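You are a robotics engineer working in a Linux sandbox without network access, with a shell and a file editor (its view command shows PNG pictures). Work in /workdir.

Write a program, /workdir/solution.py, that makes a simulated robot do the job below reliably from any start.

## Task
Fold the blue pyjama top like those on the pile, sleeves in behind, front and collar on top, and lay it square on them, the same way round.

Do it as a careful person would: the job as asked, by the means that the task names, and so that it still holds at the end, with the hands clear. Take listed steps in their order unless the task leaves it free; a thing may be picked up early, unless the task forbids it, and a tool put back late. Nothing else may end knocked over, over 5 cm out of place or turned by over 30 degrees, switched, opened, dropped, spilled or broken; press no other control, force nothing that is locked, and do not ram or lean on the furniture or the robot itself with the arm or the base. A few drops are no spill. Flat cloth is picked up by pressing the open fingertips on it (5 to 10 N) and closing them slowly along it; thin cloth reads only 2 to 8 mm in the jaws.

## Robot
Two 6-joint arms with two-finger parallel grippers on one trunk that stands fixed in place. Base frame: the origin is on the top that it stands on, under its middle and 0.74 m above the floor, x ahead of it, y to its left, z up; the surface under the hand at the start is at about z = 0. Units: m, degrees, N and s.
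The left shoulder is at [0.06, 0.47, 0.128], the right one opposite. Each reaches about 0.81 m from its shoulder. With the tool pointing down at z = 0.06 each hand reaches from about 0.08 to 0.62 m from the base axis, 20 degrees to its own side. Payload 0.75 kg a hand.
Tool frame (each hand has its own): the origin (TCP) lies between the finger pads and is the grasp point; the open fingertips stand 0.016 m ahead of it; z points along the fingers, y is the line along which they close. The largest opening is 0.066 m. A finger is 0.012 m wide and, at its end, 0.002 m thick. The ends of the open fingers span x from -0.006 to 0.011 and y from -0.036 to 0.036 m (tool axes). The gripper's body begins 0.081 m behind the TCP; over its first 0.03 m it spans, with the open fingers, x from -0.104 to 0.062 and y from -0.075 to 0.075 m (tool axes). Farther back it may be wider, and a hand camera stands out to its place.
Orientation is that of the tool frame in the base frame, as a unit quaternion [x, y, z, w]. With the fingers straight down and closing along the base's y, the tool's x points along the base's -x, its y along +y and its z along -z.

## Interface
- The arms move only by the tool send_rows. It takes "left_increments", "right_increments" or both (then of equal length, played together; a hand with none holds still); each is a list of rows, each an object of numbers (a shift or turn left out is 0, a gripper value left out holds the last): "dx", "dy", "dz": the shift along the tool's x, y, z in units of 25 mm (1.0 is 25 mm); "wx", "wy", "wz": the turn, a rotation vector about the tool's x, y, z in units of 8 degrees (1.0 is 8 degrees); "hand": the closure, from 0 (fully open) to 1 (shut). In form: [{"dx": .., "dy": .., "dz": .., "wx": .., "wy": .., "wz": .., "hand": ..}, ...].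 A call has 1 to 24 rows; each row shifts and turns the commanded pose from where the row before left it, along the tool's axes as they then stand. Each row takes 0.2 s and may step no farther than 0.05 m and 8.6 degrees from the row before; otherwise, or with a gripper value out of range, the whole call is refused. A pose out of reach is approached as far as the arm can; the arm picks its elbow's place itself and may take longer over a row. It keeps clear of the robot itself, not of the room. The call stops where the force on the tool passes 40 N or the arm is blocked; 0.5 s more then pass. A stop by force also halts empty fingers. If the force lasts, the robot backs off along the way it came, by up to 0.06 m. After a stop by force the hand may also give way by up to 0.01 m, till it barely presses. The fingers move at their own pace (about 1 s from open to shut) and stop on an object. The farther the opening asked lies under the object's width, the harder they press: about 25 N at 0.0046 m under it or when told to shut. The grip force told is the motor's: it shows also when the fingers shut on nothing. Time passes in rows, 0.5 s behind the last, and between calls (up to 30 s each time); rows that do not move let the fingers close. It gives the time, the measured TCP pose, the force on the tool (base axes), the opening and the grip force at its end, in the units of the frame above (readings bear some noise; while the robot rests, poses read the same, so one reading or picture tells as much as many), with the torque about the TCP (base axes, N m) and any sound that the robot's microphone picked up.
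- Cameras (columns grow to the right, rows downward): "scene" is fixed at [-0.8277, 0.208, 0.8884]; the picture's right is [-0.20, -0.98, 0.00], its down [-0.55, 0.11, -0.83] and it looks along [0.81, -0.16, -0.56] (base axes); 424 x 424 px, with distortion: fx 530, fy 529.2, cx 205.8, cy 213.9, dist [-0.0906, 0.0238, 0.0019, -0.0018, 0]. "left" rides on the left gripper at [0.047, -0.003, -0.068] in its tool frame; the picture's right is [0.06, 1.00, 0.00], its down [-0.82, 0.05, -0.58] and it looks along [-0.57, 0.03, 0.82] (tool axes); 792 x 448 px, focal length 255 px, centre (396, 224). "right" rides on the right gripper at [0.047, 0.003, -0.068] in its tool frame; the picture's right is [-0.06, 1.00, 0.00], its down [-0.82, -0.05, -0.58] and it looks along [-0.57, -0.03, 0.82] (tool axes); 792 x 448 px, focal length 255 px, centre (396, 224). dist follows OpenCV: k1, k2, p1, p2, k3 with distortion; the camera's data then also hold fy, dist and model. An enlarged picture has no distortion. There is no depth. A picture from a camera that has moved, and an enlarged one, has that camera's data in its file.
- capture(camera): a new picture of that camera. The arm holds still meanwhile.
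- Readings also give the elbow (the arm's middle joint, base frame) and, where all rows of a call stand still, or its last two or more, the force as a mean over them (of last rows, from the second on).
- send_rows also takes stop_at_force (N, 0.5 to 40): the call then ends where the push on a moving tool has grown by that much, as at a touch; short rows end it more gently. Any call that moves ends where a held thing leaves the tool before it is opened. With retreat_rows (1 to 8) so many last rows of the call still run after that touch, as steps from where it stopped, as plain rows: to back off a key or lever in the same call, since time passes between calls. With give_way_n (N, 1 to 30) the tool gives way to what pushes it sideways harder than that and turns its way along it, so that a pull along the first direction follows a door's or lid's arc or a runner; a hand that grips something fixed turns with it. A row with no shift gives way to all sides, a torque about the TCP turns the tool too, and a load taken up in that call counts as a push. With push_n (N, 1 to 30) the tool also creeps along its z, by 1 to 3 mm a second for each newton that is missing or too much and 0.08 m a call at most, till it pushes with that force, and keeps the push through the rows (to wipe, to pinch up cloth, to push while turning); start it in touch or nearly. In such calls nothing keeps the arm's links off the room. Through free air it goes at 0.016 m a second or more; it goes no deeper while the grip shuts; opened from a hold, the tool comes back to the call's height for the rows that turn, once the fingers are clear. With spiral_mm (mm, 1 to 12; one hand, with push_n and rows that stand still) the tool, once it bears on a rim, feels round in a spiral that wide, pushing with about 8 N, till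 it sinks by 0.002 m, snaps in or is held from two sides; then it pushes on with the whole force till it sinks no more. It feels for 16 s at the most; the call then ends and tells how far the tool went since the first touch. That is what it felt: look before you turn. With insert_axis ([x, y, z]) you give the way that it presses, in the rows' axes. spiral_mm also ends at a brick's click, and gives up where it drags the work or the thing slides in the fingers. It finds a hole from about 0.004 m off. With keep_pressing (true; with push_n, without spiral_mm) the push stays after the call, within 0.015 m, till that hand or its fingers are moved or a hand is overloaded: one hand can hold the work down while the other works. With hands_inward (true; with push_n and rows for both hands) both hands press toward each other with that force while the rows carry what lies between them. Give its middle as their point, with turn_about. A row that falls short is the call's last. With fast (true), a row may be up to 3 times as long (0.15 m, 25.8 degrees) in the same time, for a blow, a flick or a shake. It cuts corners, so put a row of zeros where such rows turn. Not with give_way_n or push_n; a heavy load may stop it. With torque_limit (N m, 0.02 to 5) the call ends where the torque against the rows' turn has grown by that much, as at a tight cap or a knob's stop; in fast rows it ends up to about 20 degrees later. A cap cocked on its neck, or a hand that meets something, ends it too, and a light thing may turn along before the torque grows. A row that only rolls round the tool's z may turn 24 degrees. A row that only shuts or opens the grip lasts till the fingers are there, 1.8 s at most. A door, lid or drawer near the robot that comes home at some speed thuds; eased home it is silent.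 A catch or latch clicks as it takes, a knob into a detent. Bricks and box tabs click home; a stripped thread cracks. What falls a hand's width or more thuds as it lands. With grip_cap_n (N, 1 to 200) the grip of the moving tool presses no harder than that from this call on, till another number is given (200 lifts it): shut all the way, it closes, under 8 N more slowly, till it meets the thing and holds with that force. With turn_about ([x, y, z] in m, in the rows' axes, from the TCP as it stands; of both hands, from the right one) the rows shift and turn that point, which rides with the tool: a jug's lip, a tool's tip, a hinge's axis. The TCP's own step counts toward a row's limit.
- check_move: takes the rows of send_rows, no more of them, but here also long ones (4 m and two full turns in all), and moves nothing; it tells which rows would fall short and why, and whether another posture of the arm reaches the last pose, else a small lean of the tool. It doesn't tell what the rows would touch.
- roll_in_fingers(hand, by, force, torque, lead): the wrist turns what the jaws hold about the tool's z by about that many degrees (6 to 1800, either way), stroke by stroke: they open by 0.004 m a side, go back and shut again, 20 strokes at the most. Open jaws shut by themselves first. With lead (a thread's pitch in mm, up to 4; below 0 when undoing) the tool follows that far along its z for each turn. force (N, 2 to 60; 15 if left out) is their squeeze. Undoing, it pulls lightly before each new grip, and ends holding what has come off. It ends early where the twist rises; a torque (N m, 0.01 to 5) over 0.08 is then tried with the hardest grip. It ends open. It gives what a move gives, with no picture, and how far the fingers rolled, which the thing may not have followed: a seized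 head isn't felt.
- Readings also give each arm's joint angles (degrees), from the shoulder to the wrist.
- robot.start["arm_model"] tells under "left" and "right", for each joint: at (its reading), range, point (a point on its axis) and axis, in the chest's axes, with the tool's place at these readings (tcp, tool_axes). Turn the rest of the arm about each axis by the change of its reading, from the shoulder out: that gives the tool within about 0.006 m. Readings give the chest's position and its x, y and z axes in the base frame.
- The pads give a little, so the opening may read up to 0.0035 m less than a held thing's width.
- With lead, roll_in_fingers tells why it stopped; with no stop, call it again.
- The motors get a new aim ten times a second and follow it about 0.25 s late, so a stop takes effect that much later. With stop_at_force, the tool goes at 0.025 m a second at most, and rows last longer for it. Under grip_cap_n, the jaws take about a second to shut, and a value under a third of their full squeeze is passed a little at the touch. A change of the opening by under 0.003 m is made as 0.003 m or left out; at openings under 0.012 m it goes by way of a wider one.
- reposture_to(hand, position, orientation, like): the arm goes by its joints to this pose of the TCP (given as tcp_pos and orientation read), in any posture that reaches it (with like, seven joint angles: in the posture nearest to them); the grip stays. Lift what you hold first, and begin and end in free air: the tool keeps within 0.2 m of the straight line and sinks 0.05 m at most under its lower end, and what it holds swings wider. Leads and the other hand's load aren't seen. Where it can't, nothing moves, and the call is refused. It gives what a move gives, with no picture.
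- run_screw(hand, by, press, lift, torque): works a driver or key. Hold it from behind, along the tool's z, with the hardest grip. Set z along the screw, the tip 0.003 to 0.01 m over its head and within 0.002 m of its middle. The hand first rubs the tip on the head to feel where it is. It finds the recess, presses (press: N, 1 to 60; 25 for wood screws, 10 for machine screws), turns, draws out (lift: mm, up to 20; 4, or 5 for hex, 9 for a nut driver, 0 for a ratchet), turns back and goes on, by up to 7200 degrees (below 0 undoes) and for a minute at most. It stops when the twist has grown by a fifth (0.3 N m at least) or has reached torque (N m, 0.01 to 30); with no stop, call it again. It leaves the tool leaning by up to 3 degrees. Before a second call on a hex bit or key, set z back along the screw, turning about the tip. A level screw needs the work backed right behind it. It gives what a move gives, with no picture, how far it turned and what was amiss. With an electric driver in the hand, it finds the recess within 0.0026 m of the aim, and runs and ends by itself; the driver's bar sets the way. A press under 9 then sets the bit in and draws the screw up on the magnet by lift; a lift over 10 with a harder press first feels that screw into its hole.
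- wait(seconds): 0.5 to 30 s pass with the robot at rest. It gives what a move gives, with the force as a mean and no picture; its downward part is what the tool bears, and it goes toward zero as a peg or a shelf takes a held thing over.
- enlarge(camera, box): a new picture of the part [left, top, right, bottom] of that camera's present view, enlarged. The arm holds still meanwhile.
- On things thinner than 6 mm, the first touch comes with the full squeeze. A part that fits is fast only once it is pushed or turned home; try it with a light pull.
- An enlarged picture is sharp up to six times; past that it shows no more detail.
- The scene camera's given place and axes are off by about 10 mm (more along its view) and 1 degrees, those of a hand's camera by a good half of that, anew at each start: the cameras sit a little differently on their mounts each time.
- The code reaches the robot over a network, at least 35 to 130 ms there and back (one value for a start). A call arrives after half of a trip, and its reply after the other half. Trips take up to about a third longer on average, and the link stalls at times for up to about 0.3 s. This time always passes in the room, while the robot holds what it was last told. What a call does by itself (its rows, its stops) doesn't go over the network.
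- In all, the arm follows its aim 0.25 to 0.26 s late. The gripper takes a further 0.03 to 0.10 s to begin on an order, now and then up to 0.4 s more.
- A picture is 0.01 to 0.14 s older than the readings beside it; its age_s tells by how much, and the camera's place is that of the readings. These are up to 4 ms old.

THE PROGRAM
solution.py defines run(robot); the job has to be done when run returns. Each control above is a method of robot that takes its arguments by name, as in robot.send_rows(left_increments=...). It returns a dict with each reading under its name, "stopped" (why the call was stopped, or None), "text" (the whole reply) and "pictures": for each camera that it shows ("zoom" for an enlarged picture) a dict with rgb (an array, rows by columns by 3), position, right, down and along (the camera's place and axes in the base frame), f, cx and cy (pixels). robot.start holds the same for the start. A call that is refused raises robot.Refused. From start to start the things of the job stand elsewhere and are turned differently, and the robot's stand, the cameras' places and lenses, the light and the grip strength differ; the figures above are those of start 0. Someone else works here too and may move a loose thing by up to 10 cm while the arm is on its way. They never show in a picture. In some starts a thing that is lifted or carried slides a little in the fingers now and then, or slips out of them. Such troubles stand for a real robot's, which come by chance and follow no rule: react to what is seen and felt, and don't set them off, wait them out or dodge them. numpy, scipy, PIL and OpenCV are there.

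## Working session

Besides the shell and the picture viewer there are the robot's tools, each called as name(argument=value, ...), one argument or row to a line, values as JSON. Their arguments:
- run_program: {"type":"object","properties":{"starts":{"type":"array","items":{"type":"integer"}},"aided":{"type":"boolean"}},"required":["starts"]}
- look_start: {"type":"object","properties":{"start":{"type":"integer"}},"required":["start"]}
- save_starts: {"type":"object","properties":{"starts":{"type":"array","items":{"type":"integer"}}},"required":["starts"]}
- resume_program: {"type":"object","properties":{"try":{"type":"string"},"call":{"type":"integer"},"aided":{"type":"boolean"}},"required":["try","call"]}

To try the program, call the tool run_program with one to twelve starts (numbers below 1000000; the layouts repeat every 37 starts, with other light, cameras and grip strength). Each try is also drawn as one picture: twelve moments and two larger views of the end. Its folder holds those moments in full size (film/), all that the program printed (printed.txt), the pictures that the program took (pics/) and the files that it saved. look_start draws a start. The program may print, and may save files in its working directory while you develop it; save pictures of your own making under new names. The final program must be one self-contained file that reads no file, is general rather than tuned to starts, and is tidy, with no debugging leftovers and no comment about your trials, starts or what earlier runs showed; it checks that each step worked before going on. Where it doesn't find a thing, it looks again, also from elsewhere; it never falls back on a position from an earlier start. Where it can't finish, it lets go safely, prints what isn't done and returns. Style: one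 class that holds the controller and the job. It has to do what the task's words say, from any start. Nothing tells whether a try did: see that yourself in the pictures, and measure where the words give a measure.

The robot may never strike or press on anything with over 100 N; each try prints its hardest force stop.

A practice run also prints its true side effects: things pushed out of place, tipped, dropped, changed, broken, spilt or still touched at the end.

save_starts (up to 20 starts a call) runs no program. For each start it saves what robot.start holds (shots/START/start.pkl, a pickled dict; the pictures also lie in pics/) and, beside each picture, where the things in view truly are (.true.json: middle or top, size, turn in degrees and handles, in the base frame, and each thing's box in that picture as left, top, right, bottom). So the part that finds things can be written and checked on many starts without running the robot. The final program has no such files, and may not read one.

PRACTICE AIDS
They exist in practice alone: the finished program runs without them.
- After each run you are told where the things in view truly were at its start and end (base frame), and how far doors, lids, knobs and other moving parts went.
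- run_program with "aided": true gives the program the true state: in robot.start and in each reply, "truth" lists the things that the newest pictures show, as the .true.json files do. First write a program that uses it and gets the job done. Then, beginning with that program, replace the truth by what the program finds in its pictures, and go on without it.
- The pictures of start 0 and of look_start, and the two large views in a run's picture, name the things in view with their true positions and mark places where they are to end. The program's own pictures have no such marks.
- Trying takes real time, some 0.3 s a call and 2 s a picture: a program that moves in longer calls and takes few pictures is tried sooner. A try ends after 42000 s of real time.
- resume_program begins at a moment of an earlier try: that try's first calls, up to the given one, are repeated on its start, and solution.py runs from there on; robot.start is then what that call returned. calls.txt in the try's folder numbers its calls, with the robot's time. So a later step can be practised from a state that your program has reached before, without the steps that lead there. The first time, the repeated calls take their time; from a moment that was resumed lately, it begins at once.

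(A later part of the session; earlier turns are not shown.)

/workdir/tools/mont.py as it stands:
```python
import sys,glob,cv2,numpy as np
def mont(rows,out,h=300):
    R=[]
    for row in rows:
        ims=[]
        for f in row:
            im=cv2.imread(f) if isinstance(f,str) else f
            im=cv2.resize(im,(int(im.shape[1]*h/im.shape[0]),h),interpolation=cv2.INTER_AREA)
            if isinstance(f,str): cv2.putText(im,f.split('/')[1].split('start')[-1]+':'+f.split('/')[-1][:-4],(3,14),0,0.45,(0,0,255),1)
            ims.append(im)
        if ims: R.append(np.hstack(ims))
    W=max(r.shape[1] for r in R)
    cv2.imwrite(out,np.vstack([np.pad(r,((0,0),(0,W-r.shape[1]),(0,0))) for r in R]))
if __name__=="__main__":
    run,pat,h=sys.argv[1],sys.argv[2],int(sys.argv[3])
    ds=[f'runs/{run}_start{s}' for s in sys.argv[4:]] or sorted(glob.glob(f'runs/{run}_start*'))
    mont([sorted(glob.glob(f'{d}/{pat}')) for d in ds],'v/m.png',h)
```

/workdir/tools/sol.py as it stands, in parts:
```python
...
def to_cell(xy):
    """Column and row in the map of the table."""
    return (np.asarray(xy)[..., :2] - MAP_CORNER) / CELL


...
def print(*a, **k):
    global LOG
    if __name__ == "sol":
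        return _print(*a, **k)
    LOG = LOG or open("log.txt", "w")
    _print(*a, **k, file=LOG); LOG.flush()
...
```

View /workdir/v/a.png

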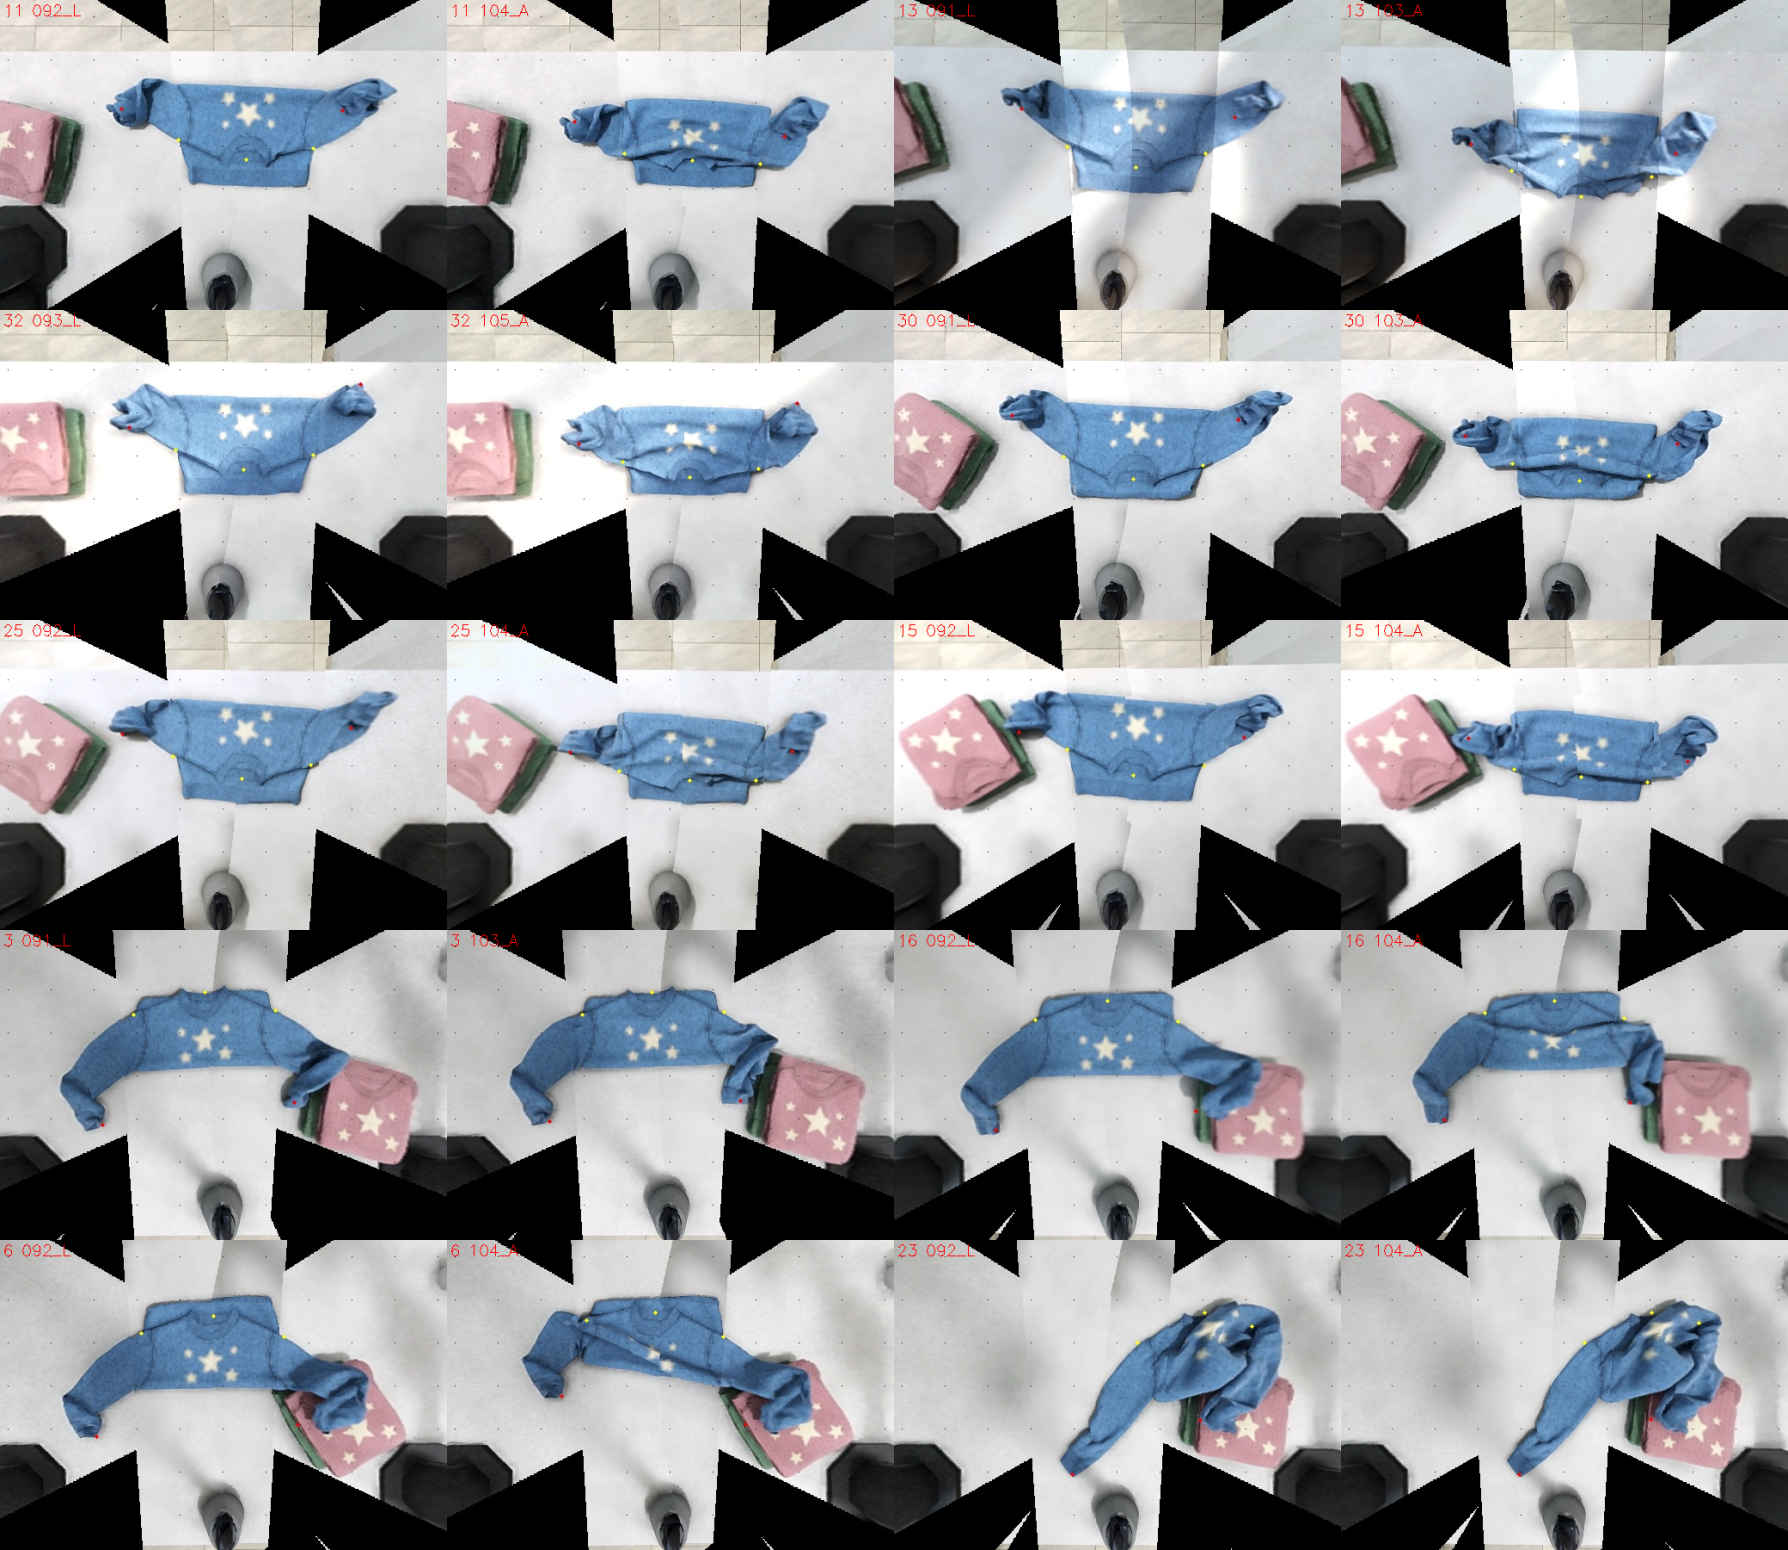

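View /workdir/v/b.png

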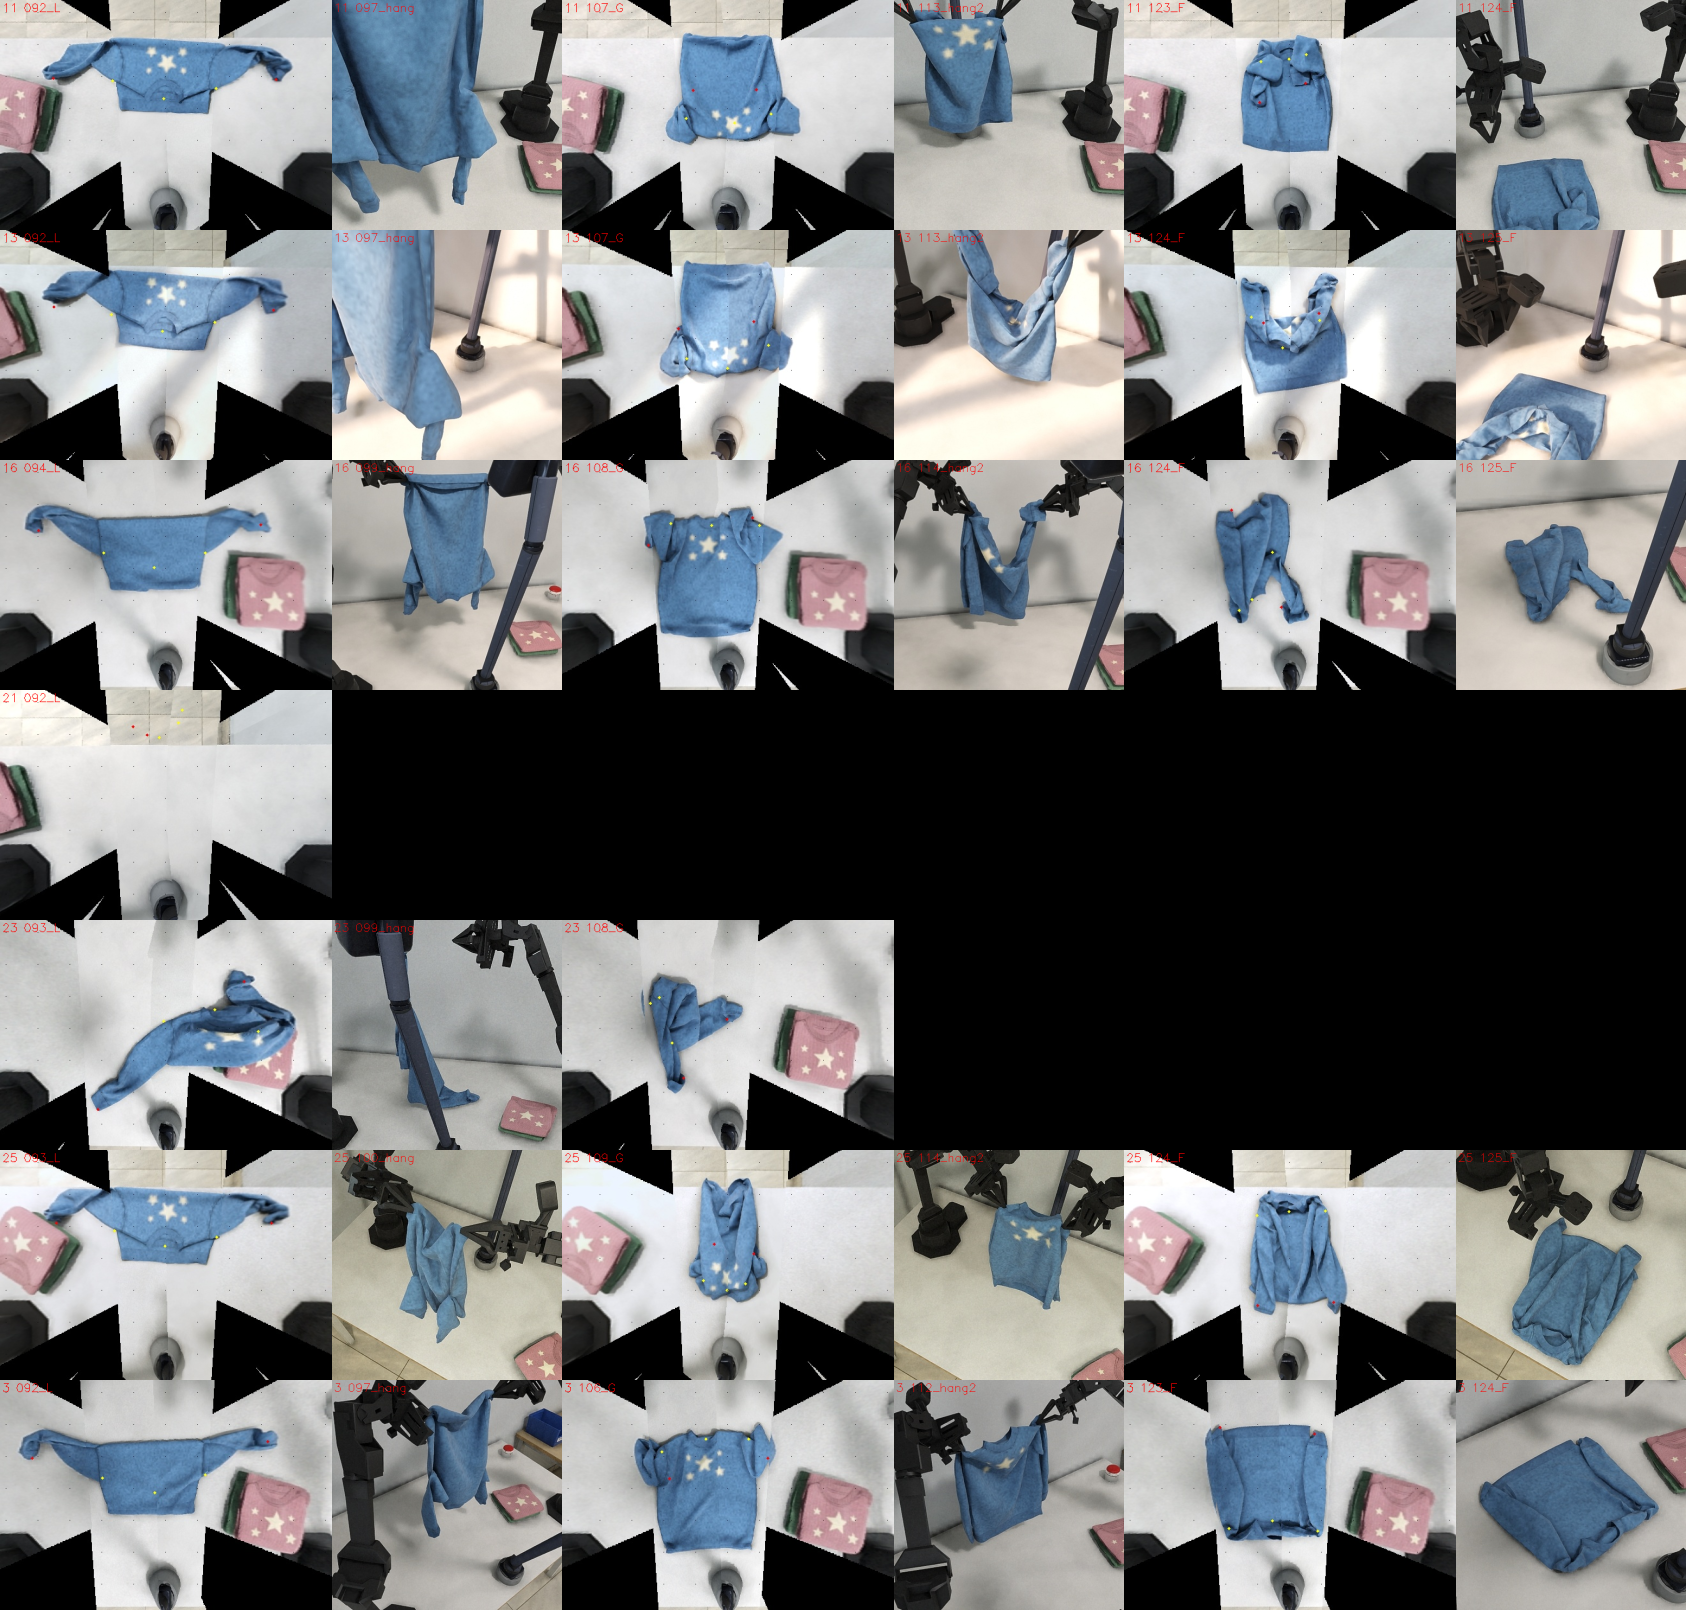

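```bash
cd /workdir && for s in 11 13 32 30 25 15 3 16 6 19 7; do echo -n "$s: "; grep "^L origin\|^A origin" runs/011_start$s/log.txt | sed 's/origin.*len/len/' | cut -c1-110| tr '\n' '|'; echo; done; python3 tools/pk.py 011 'L,end*' 330 a 7 19 3 16 13; grep -n "blue\|pink" shots/0/pics/*scene*.true.json | head -0; python3 - <<'E'
import json,glob
f=sorted(glob.glob('/workdir/shots/*/pics/*scene*.true.json'))[0]
print(json.dumps(json.load(open(f)))[:2500])
E
```

```text
11: L len 0.23 neck 0.17 shoulders [0.132 0.136] [ 0.152 -0.164] hem v -0.1546041080219216 0.1261118916913907|A len 0.199 neck 0.141 shoulders [0.131 0.14 ] [ 0.151 -0.165] hem v -0.15542560298318434 0.12513099300170982|
13: L len 0.229 neck 0.174 shoulders [0.134 0.135] [ 0.155 -0.166] hem v -0.14619598010174292 0.12615510920387088|A len 0.19 neck 0.196 shoulders [0.144 0.145] [ 0.157 -0.17 ] hem v -0.1481486158533429 0.12820106160948538|
32: L len 0.224 neck 0.168 shoulders [0.127 0.129] [ 0.158 -0.165] hem v -0.1412374867162985 0.13487804449436197|A len 0.201 neck 0.161 shoulders [0.131 0.139] [ 0.156 -0.163] hem v -0.14241505853822803 0.1337513421340071|
30: L len 0.212 neck 0.17 shoulders [0.126 0.128] [ 0.156 -0.169] hem v -0.1476933571171508 0.1372527609033153|A len 0.182 neck 0.142 shoulders [0.11  0.122] [ 0.154 -0.166] hem v -0.14631768967880612 0.1386731039562637|
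25: L len 0.227 neck 0.174 shoulders [0.136 0.131] [ 0.15  -0.171] hem v -0.1506496116477622 0.12347228607564267|A len 0.196 neck 0.148 shoulders [0.141 0.132] [ 0.146 -0.172] hem v -0.15507558610274444 0.12149252896701723|
15: L len 0.23 neck 0.175 shoulders [0.134 0.137] [ 0.147 -0.175] hem v -0.1560153721785704 0.12140062442795464|A len 0.195 neck 0.145 shoulders [0.146 0.14 ] [ 0.139 -0.173] hem v -0.15934037180679883 0.11850820812354748|
3: L len 0.174 neck 0.173 shoulders [0.132 0.123] [ 0.159 -0.172] hem v -0.15864311820297544 0.1500964559475983|A len 0.172 neck 0.171 shoulders [0.128 0.12 ] [ 0.16 -0.17] hem v -0.15378338240611525 0.1547639966816059|
16: L len 0.188 neck 0.171 shoulders [0.13  0.124] [ 0.164 -0.166] hem v -0.15497667758503325 0.15313204203421638|A len 0.175 neck 0.159 shoulders [0.136 0.114] [ 0.159 -0.165] hem v -0.15570937717987643 0.152807649057189|
6: L len 0.205 neck 0.167 shoulders [0.129 0.115] [ 0.163 -0.167] hem v -0.14840121133475404 0.15162539053743865|A len 0.177 neck 0.143 shoulders [0.098 0.112] [ 0.177 -0.142] hem v -0.1329083564579358 0.16103720810964056|
19: L len 0.22 neck 0.169 shoulders [0.131 0.125] [ 0.165 -0.165] hem v -0.14153424632122819 0.14245337734402538|
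7: L len 0.192 neck 0.165 shoulders [0.12  0.125] [ 0.165 -0.166] hem v -0.1466143238939377 0.15138559858062212|
{"time_s": 0.0, "things": [{"name": "blue pyjama top", "centre": [0.176, 0.142, 0.028], "corners": [[0.087, 0.156, 0.032], [0.201, 0.021, 0.035], [0.262, 0.106, 0.01], [0.149, 0.261, 0.011]], "top_z": 0.102, "own_corners": [[0.2, 0.235, 0.004], [0.214, 0.025, 0.002], [0.168, 0.127, 0.001], [0.153, 0.139, 0.001]], "lies_open": 0.16, "neck": [0.245, 0.11, 0.002], "box": [111, 237, 205, 304]}, {"name": "dial", "centre": [0.548, -0.64, 0.048], "moves": "turns", "axis": [0.0, 0.0, -1.0], "pivot": [0.548, -0.64, 0.039], "now": 0.0, "shut_open": [0.0, 355.0], "box": [371, 159, 391, 173]}, {"name": "kitchen timer", "centre": [0.548, -0.64, 0.017], "size": [0.062, 0.062, 0.034], "yaw": -105.0, "tilt": 0, "foot_top_z": [0.0, 0.035], "box": [369, 168, 390, 182]}, {"name": "folded pink pyjama top", "centre": [0.159, -0.26, 0.039], "size": [0.203, 0.204, 0.026], "yaw": -100.0, "tilt": 0, "foot_top_z": [0.026, 0.052], "box": [274, 232, 350, 282]}, {"name": "folded green pyjama top", "centre": [0.171, -0.25, 0.013], "size": [0.203, 0.204, 0.026], "yaw": -103.0, "tilt": 0, "foot_top_z": [-0.002, 0.028], "box": [272, 237, 344, 288]}]}
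```

View /workdir/v/a.png

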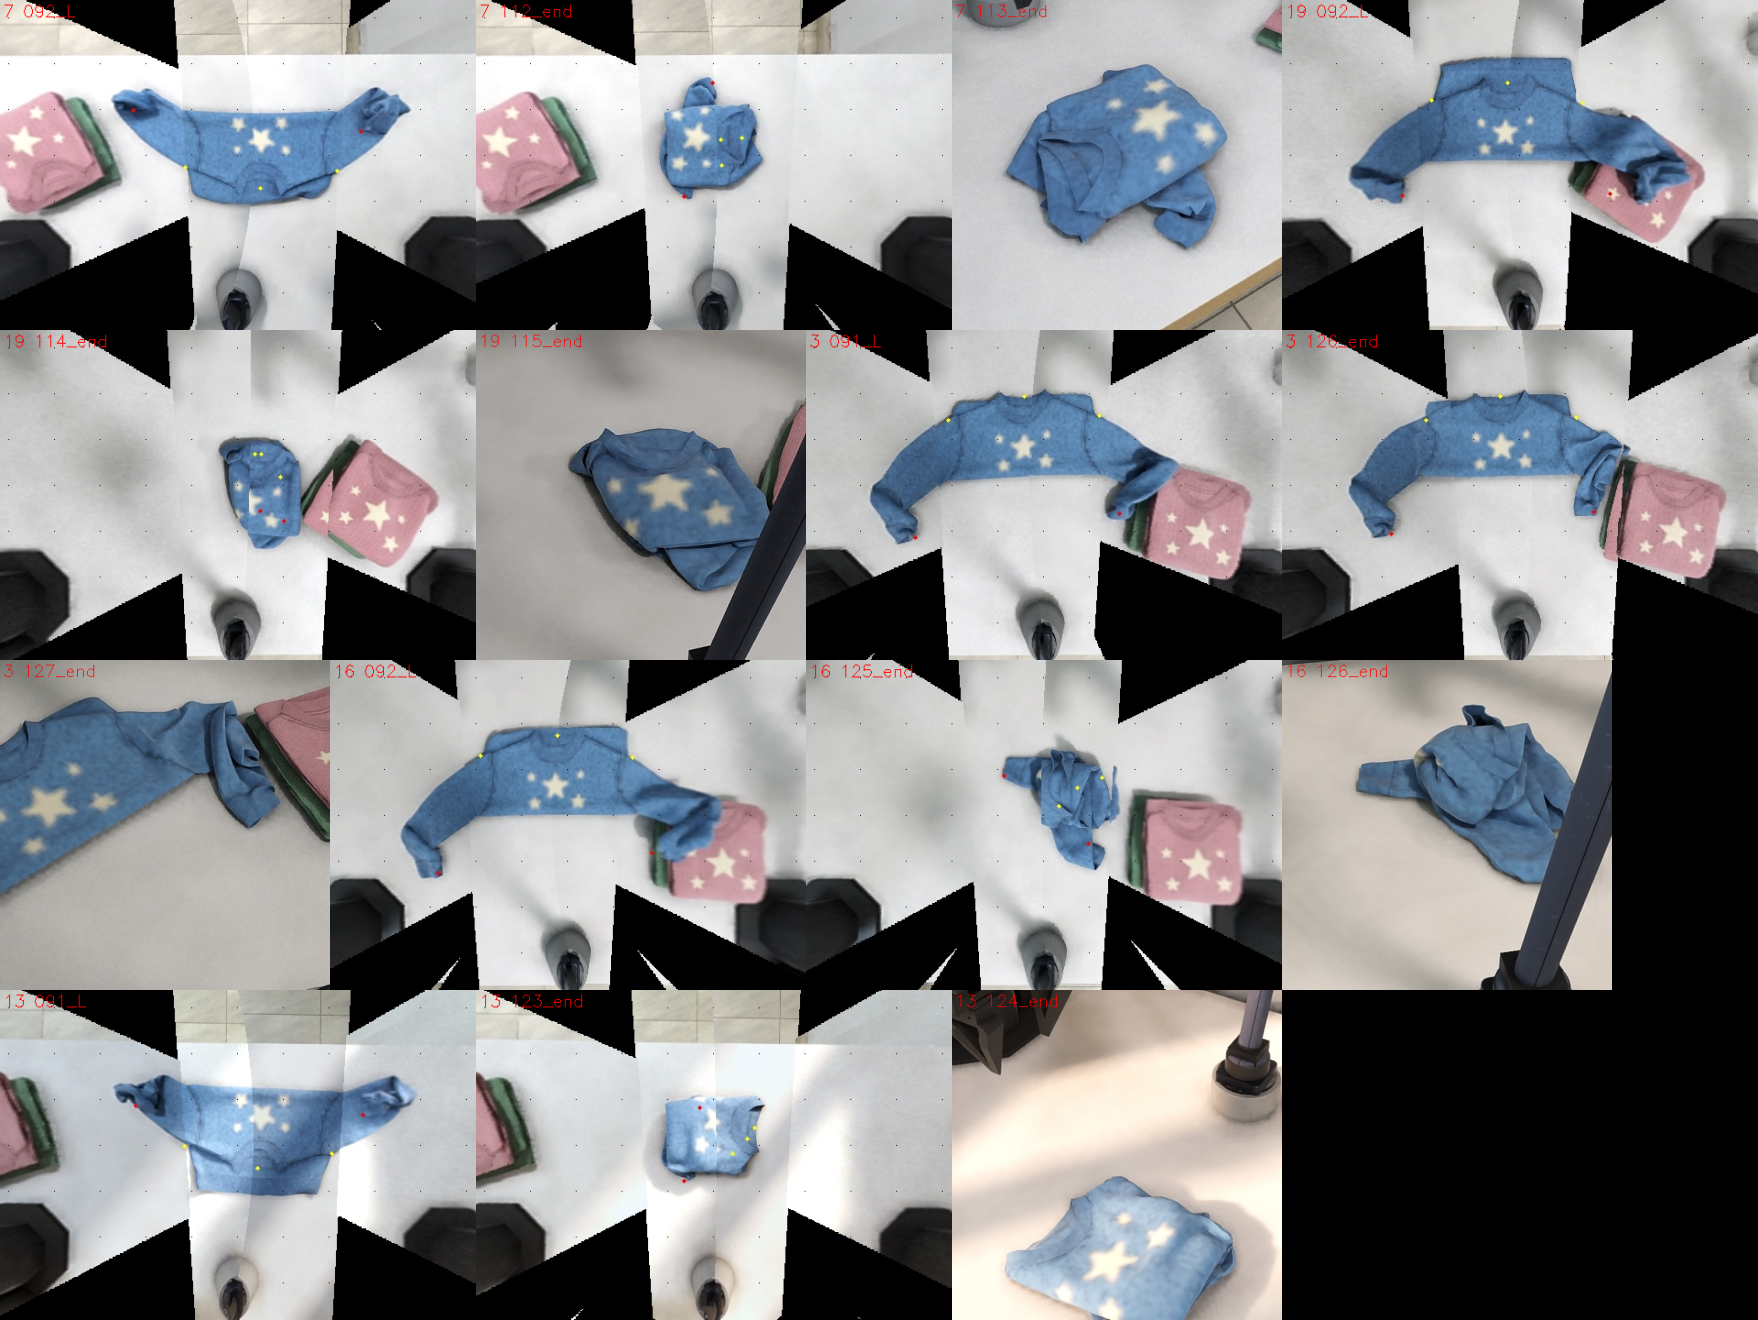

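```bash
cd /workdir && sed -n '/pinch True/,$p' runs/015_start107/log.txt | cut -c1-260 | head -40; grep "edge" runs/015_start107/log.txt; ls runs/015_start107/film; for s in 89 75 77 90 93; do echo == $s; grep "line t" runs/015_start$s/log.txt | head -13 | awk '{printf "%s %s%s %s%s | ", $4,$6,$7,$9,$10}'; echo; done; which gcc cc g++ clang tcc
```

```text
[pinch True] #132 t=140.4 wall=322 | l [ 0.116 -0.013  0.02 ] e[2. 4. 7.] F[-2.6, 9.8, 10.1] g7.0 | r [ 0.147 -0.24   0.018] e[-1. -4.  7.] F[-7.0, -1.6, 8.0] g3.8
      line t=140.4 span 0.227 lag [-4, -4] Fy [9.8, -1.6] gap [0.007, 0.0038]
      line t=143.3 span 0.302 lag [1, -3] Fy [2.9, -2.0] gap [0.0065, 0.0038]
      line t=144.4 span 0.413 lag [7, 0] Fy [-7.2, 1.5] gap [0.0065, 0.0038]
      line t=145.5 span 0.516 lag [7, -3] Fy [-1.0, 0.8] gap [0.0065, 0.0035]
      line t=146.5 span 0.594 lag [8, -2] Fy [-1.0, -0.1] gap [0.0065, 0.0035]
      line t=147.6 span 0.655 lag [8, -2] Fy [-6.2, 2.8] gap [0.0065, 0.0035]
      line t=148.3 span 0.681 lag [8, -1] Fy [-7.4, 3.1] gap [0.0065, 0.0035]
      line t=149.1 span 0.708 lag [9, 0] Fy [-8.0, 4.2] gap [0.0065, 0.0035]
      line t=149.9 span 0.733 lag [10, 1] Fy [-9.8, 5.0] gap [0.0065, 0.0038]
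      line t=150.6 span 0.754 lag [13, 5] Fy [-11.9, 8.8] gap [0.0065, 0.0038]
      line t=151.4 span 0.790 lag [8, 2] Fy [-7.3, 3.6] gap [0.0051, 0.0035]
      line t=152.2 span 0.815 lag [9, 4] Fy [-9.3, 6.7] gap [0.0043, 0.0038]
      line t=152.9 span 0.838 lag [12, 6] Fy [-13.1, 10.2] gap [0.0043, 0.0038]
half 0.4289885795468685
[taut] #145 t=152.9 wall=669 | l [0.32  0.276 0.419] e[ -0. -12.  -1.] F[4.0, -13.1, 5.4] g4.3 | r [ 0.32  -0.562  0.425] e[-0.  6.  5.] F[-1.7, 10.2, -5.6] g3.8
      truth [[0.306, -0.532, 0.343], [0.325, 0.267, 0.41], [0.333, -0.058, 0.313], [0.333, -0.386, 0.317]] [0.342, -0.223, 0.281] 0.436 [[0.355, -0.6, 0.396], [0.34, 0.26, 0.405], [0.32, 0.271, 0.414], [0.344, -0.594, 0.399]]
spread True
[L] #158 t=168.2 wall=912 | l [0.308 0.176 0.335] e[ 4. -4. -6.] F[4.3, -5.3, 1.8] g65.9 | r [ 0.303 -0.234  0.35 ] e[ 1. -3.  8.] F[-3.1, -4.6, -5.7] g65.9
      truth [[0.482, -0.371, -0.739], [0.326, -0.348, -0.734], [0.413, -0.099, -0.726], [0.43, -0.34, -0.739]] [0.442, -0.203, -0.738] -0.694 [[0.5, -0.415, -0.722], [0.466, -0.084, -0.729], [0.356, -0.103, -0.732], [0.307, -0.342, -0.733]]
None
Traceback (most recent call last):
  File "solution.py", line 1145, in run
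    experiment(f)
    ~~~~~~~~~~^^^
  File "solution.py", line 1195, in experiment
    print("spread", f.spread(y, toward)); f.tag = "L"; top = f.see_top(y, toward); print(top)
                    ~~~~~~~~^^^^^^^^^^^
  File "solution.py", line 976, in spread
    half = self.stretch(y) if self.take_cuffs() else None
                              ~~~~~~~~~~~~~~~^^
  File "solution.py", line 955, in take_cuffs
    spots = dict(zip(SIDES, farthest_spots(self.cloth)))
                            ~~~~~~~~~~~~~~^^^^^^^^^^^^
  File "solution.py", line 357, in farthest_spots
    rim = cv2.convexHull(cells.astype(np.float32))[:, 0]
          ~~~~~~~~~~~~~~~~~~~~~~~~~~~~~~~~~~~~~~~~^^^^^^
TypeError: 'NoneType' object is not subscriptable

edge 0.36200000000000004
00_0s.png
01_12s.png
02_30s.png
03_41s.png
04_53s.png
05_71s.png
06_85s.png
07_102s.png
08_115s.png
09_129s.png
10_158s.png
11_168s.png
== 89
0.219 [1,0] [2.9,-3.6] | 0.304 [-2,-2] [0.2,0.5] | 0.421 [1,-2] [-7.0,1.9] | 0.521 [0,-1] [-0.1,1.2] | 0.601 [2,-3] [-1.7,0.2] | 0.660 [2,-2] [-5.5,1.1] | 0.689 [2,-3] [-4.9,2.0] | 0.714 [2,-1] [-5.8,3.5] | 0.741 [2,0] [-6.1,5.0] | 0.764 [4,3] [-8.6,6.4] | 0.787 [8,5] [-12.5,9.7] | 0.809 [10,9] [-15.5,14.4] | 0.830 [13,13] [-18.9,16.4] | 
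== 75
0.206 [2,0] [6.5,-2.2] | 0.298 [2,0] [-0.7,2.5] | 0.414 [6,0] [-7.2,0.5] | 0.513 [7,0] [-1.4,-0.1] | 0.594 [7,-1] [-2.3,0.9] | 0.652 [8,0] [-6.0,2.3] | 0.679 [8,1] [-5.5,1.9] | 0.708 [7,1] [-6.0,2.8] | 0.735 [8,1] [-6.5,4.1] | 0.761 [10,2] [-8.3,5.9] | 0.785 [11,4] [-10.5,6.6] | 0.534 [-2,2] [5.5,-2.0] | 0.299 [2,-1] [-0.1,0.9] | 
== 77
0.141 [1,0] [-2.5,-13.0] | 0.296 [-2,6] [1.4,7.9] | 0.415 [1,5] [-0.6,6.0] | 0.511 [1,7] [-0.8,0.7] | 0.592 [0,8] [-0.7,1.0] | 0.655 [0,5] [-1.4,3.4] | 0.681 [1,6] [-2.9,5.3] | 0.708 [2,6] [-1.7,4.9] | 0.737 [1,6] [-3.0,5.6] | 0.764 [1,7] [-3.5,6.4] | 0.786 [4,10] [-5.4,8.0] | 0.811 [6,11] [-7.8,10.0] | 0.834 [8,14] [-11.2,12.2] | 
== 90
0.231 [-1,-7] [-4.3,-6.4] | 0.303 [-3,-1] [2.3,0.8] | 0.416 [1,3] [-0.9,6.1] | 0.517 [-1,4] [-0.9,1.2] | 0.598 [-2,4] [-1.9,0.7] | 0.657 [-1,4] [-1.1,6.0] | 0.686 [-2,4] [-2.7,6.7] | 0.710 [0,6] [-2.7,6.8] | 0.737 [1,6] [-5.0,8.1] | 0.761 [3,8] [-6.6,9.8] | 0.784 [6,10] [-9.6,11.1] | 0.805 [10,13] [-14.3,15.4] | 0.826 [14,16] [-15.1,19.6] | 
== 93
0.185 [4,-3] [-3.1,-8.3] | 0.299 [-1,2] [1.2,0.8] | 0.415 [2,4] [-1.5,7.5] | 0.516 [1,4] [0.0,2.0] | 0.592 [1,7] [-0.5,1.2] | 0.652 [1,6] [-1.1,6.2] | 0.682 [1,5] [-1.5,4.6] | 0.709 [1,6] [-2.9,6.3] | 0.736 [1,7] [-2.8,6.7] | 0.762 [3,8] [-5.1,7.9] | 0.784 [5,11] [-7.3,10.0] | 0.518 [0,-1] [2.0,-2.9] | 0.305 [-1,-4] [0.0,-7.7] | which: no gcc in (/usr/local/sbin:/usr/local/bin:/usr/sbin:/usr/bin:/sbin:/bin)
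which: no cc in (/usr/local/sbin:/usr/local/bin:/usr/sbin:/usr/bin:/sbin:/bin)
which: no g++ in (/usr/local/sbin:/usr/local/bin:/usr/sbin:/usr/bin:/sbin:/bin)
which: no clang in (/usr/local/sbin:/usr/local/bin:/usr/sbin:/usr/bin:/sbin:/bin)
which: no tcc in (/usr/local/sbin:/usr/local/bin:/usr/sbin:/usr/bin:/sbin:/bin)
```

View /workdir/runs/015_start107/film.png

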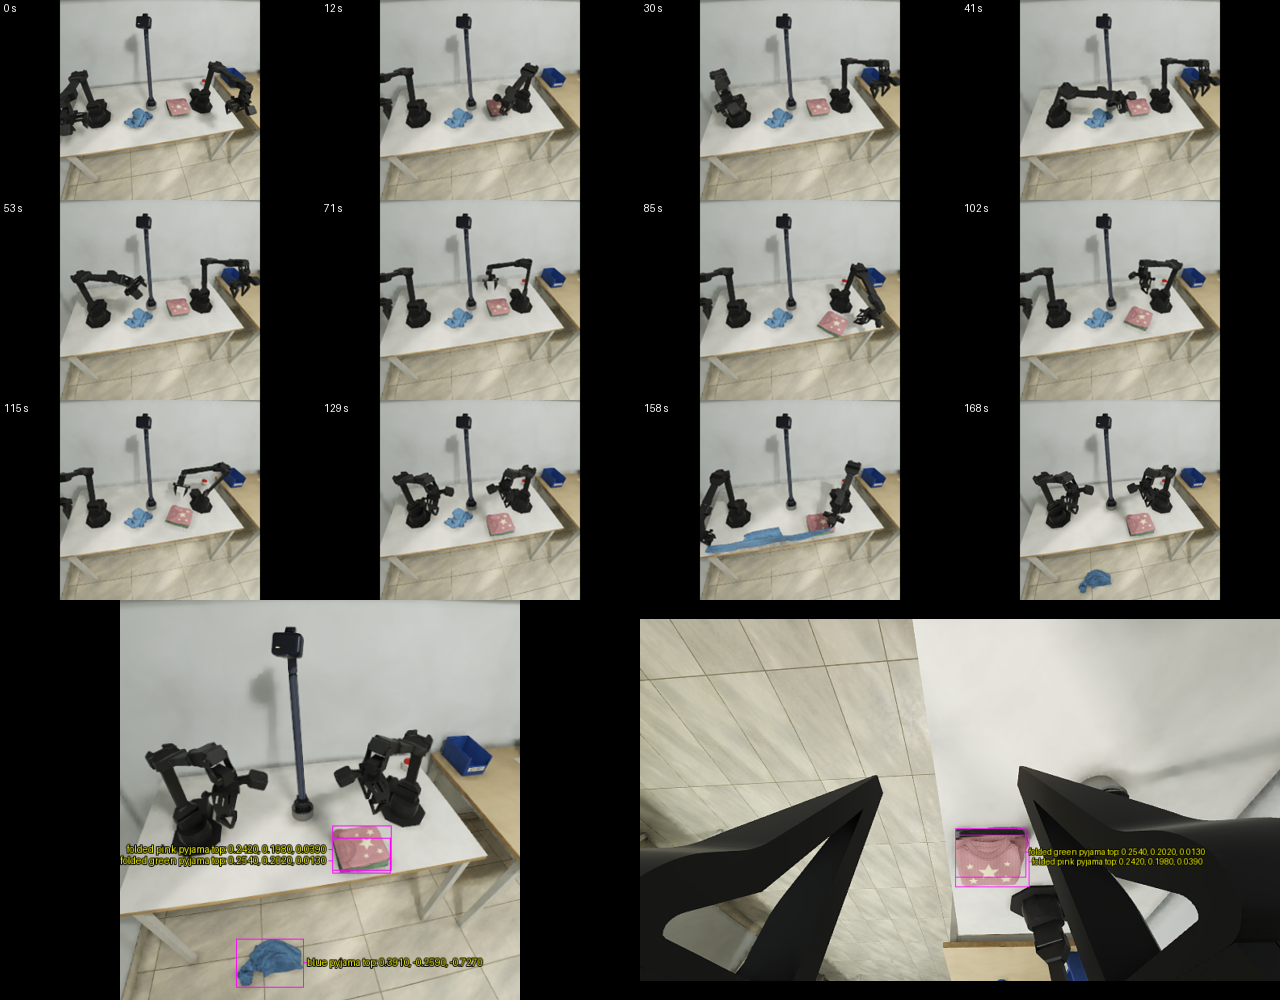

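```bash
cd /workdir && cat tools/replay.py; python3 - <<'E'
import sys; sys.path.insert(0,'tools')
import cv2, numpy as np, sol
from sol import *
im=cv2.imread('runs/015_start97/m162_L.png')[...,::-1].astype('f4')/180
o=np.array([0.226,0.159]); A=np.array([[0.999,-0.045],[0.045,0.999]])
u,v=np.meshgrid(np.arange(0.26,-0.03,-0.0005),np.arange(0.25,-0.25,-0.0005),indexing='ij')
P=o+np.stack([u,v],-1)@A.T
r=cv2.remap(im,to_cell(P).astype('f4'),None,cv2.INTER_CUBIC)
r=np.ascontiguousarray((r*330).clip(0,255).astype('u1'))
for uu in np.arange(0,0.26,0.02):
    for vv in np.arange(-0.24,0.25,0.02):
        cv2.circle(r,(int((0.25-vv)/0.0005),int((0.26-uu)/0.0005)),2 if round(uu*100)%10==0 and round(vv*100)%10==0 else 1,(255,0,0),-1)
cv2.imwrite('v/a.png',cv2.resize(r[...,::-1],None,fx=1.6,fy=1.6))
E
```

```text
"""Offline views from a try's pictures."""
import sys,glob,json,pickle,numpy as np,cv2
sys.path.insert(0,'/workdir/tools'); import sol
def folder(run,s):
    d=f'/workdir/runs/{run}_start{s}'; c=pickle.load(open(d+'/cal.pkl','rb'))
    f=sol.Folder.__new__(sol.Folder); f.__dict__.update(c); f.brightest={h:v.astype('f4')/100 for h,v in c['brightest'].items()}; f.dir=d
    f.cloth=np.zeros(sol.MAP_SHAPE,bool); f.side=1 if f.pile[1]>0 else -1; f.edge=.56; f.state={}
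    return f
def view(f,path):
    hand='left' if 'left' in path.split('/')[-1] else 'right'; j=json.load(open(path[:-4]+'.json'))
    pic=dict(rgb=cv2.imread(path)[...,::-1].copy(),position=np.array(j['position']),right=j['right'],down=j['down'],along=j['along'],f=j['f'],cx=j['cx'],cy=j['cy'])
    class R:
        def capture(s,camera): return dict(pictures={hand:pic})
    f.robot=R(); return f.look(hand)
```

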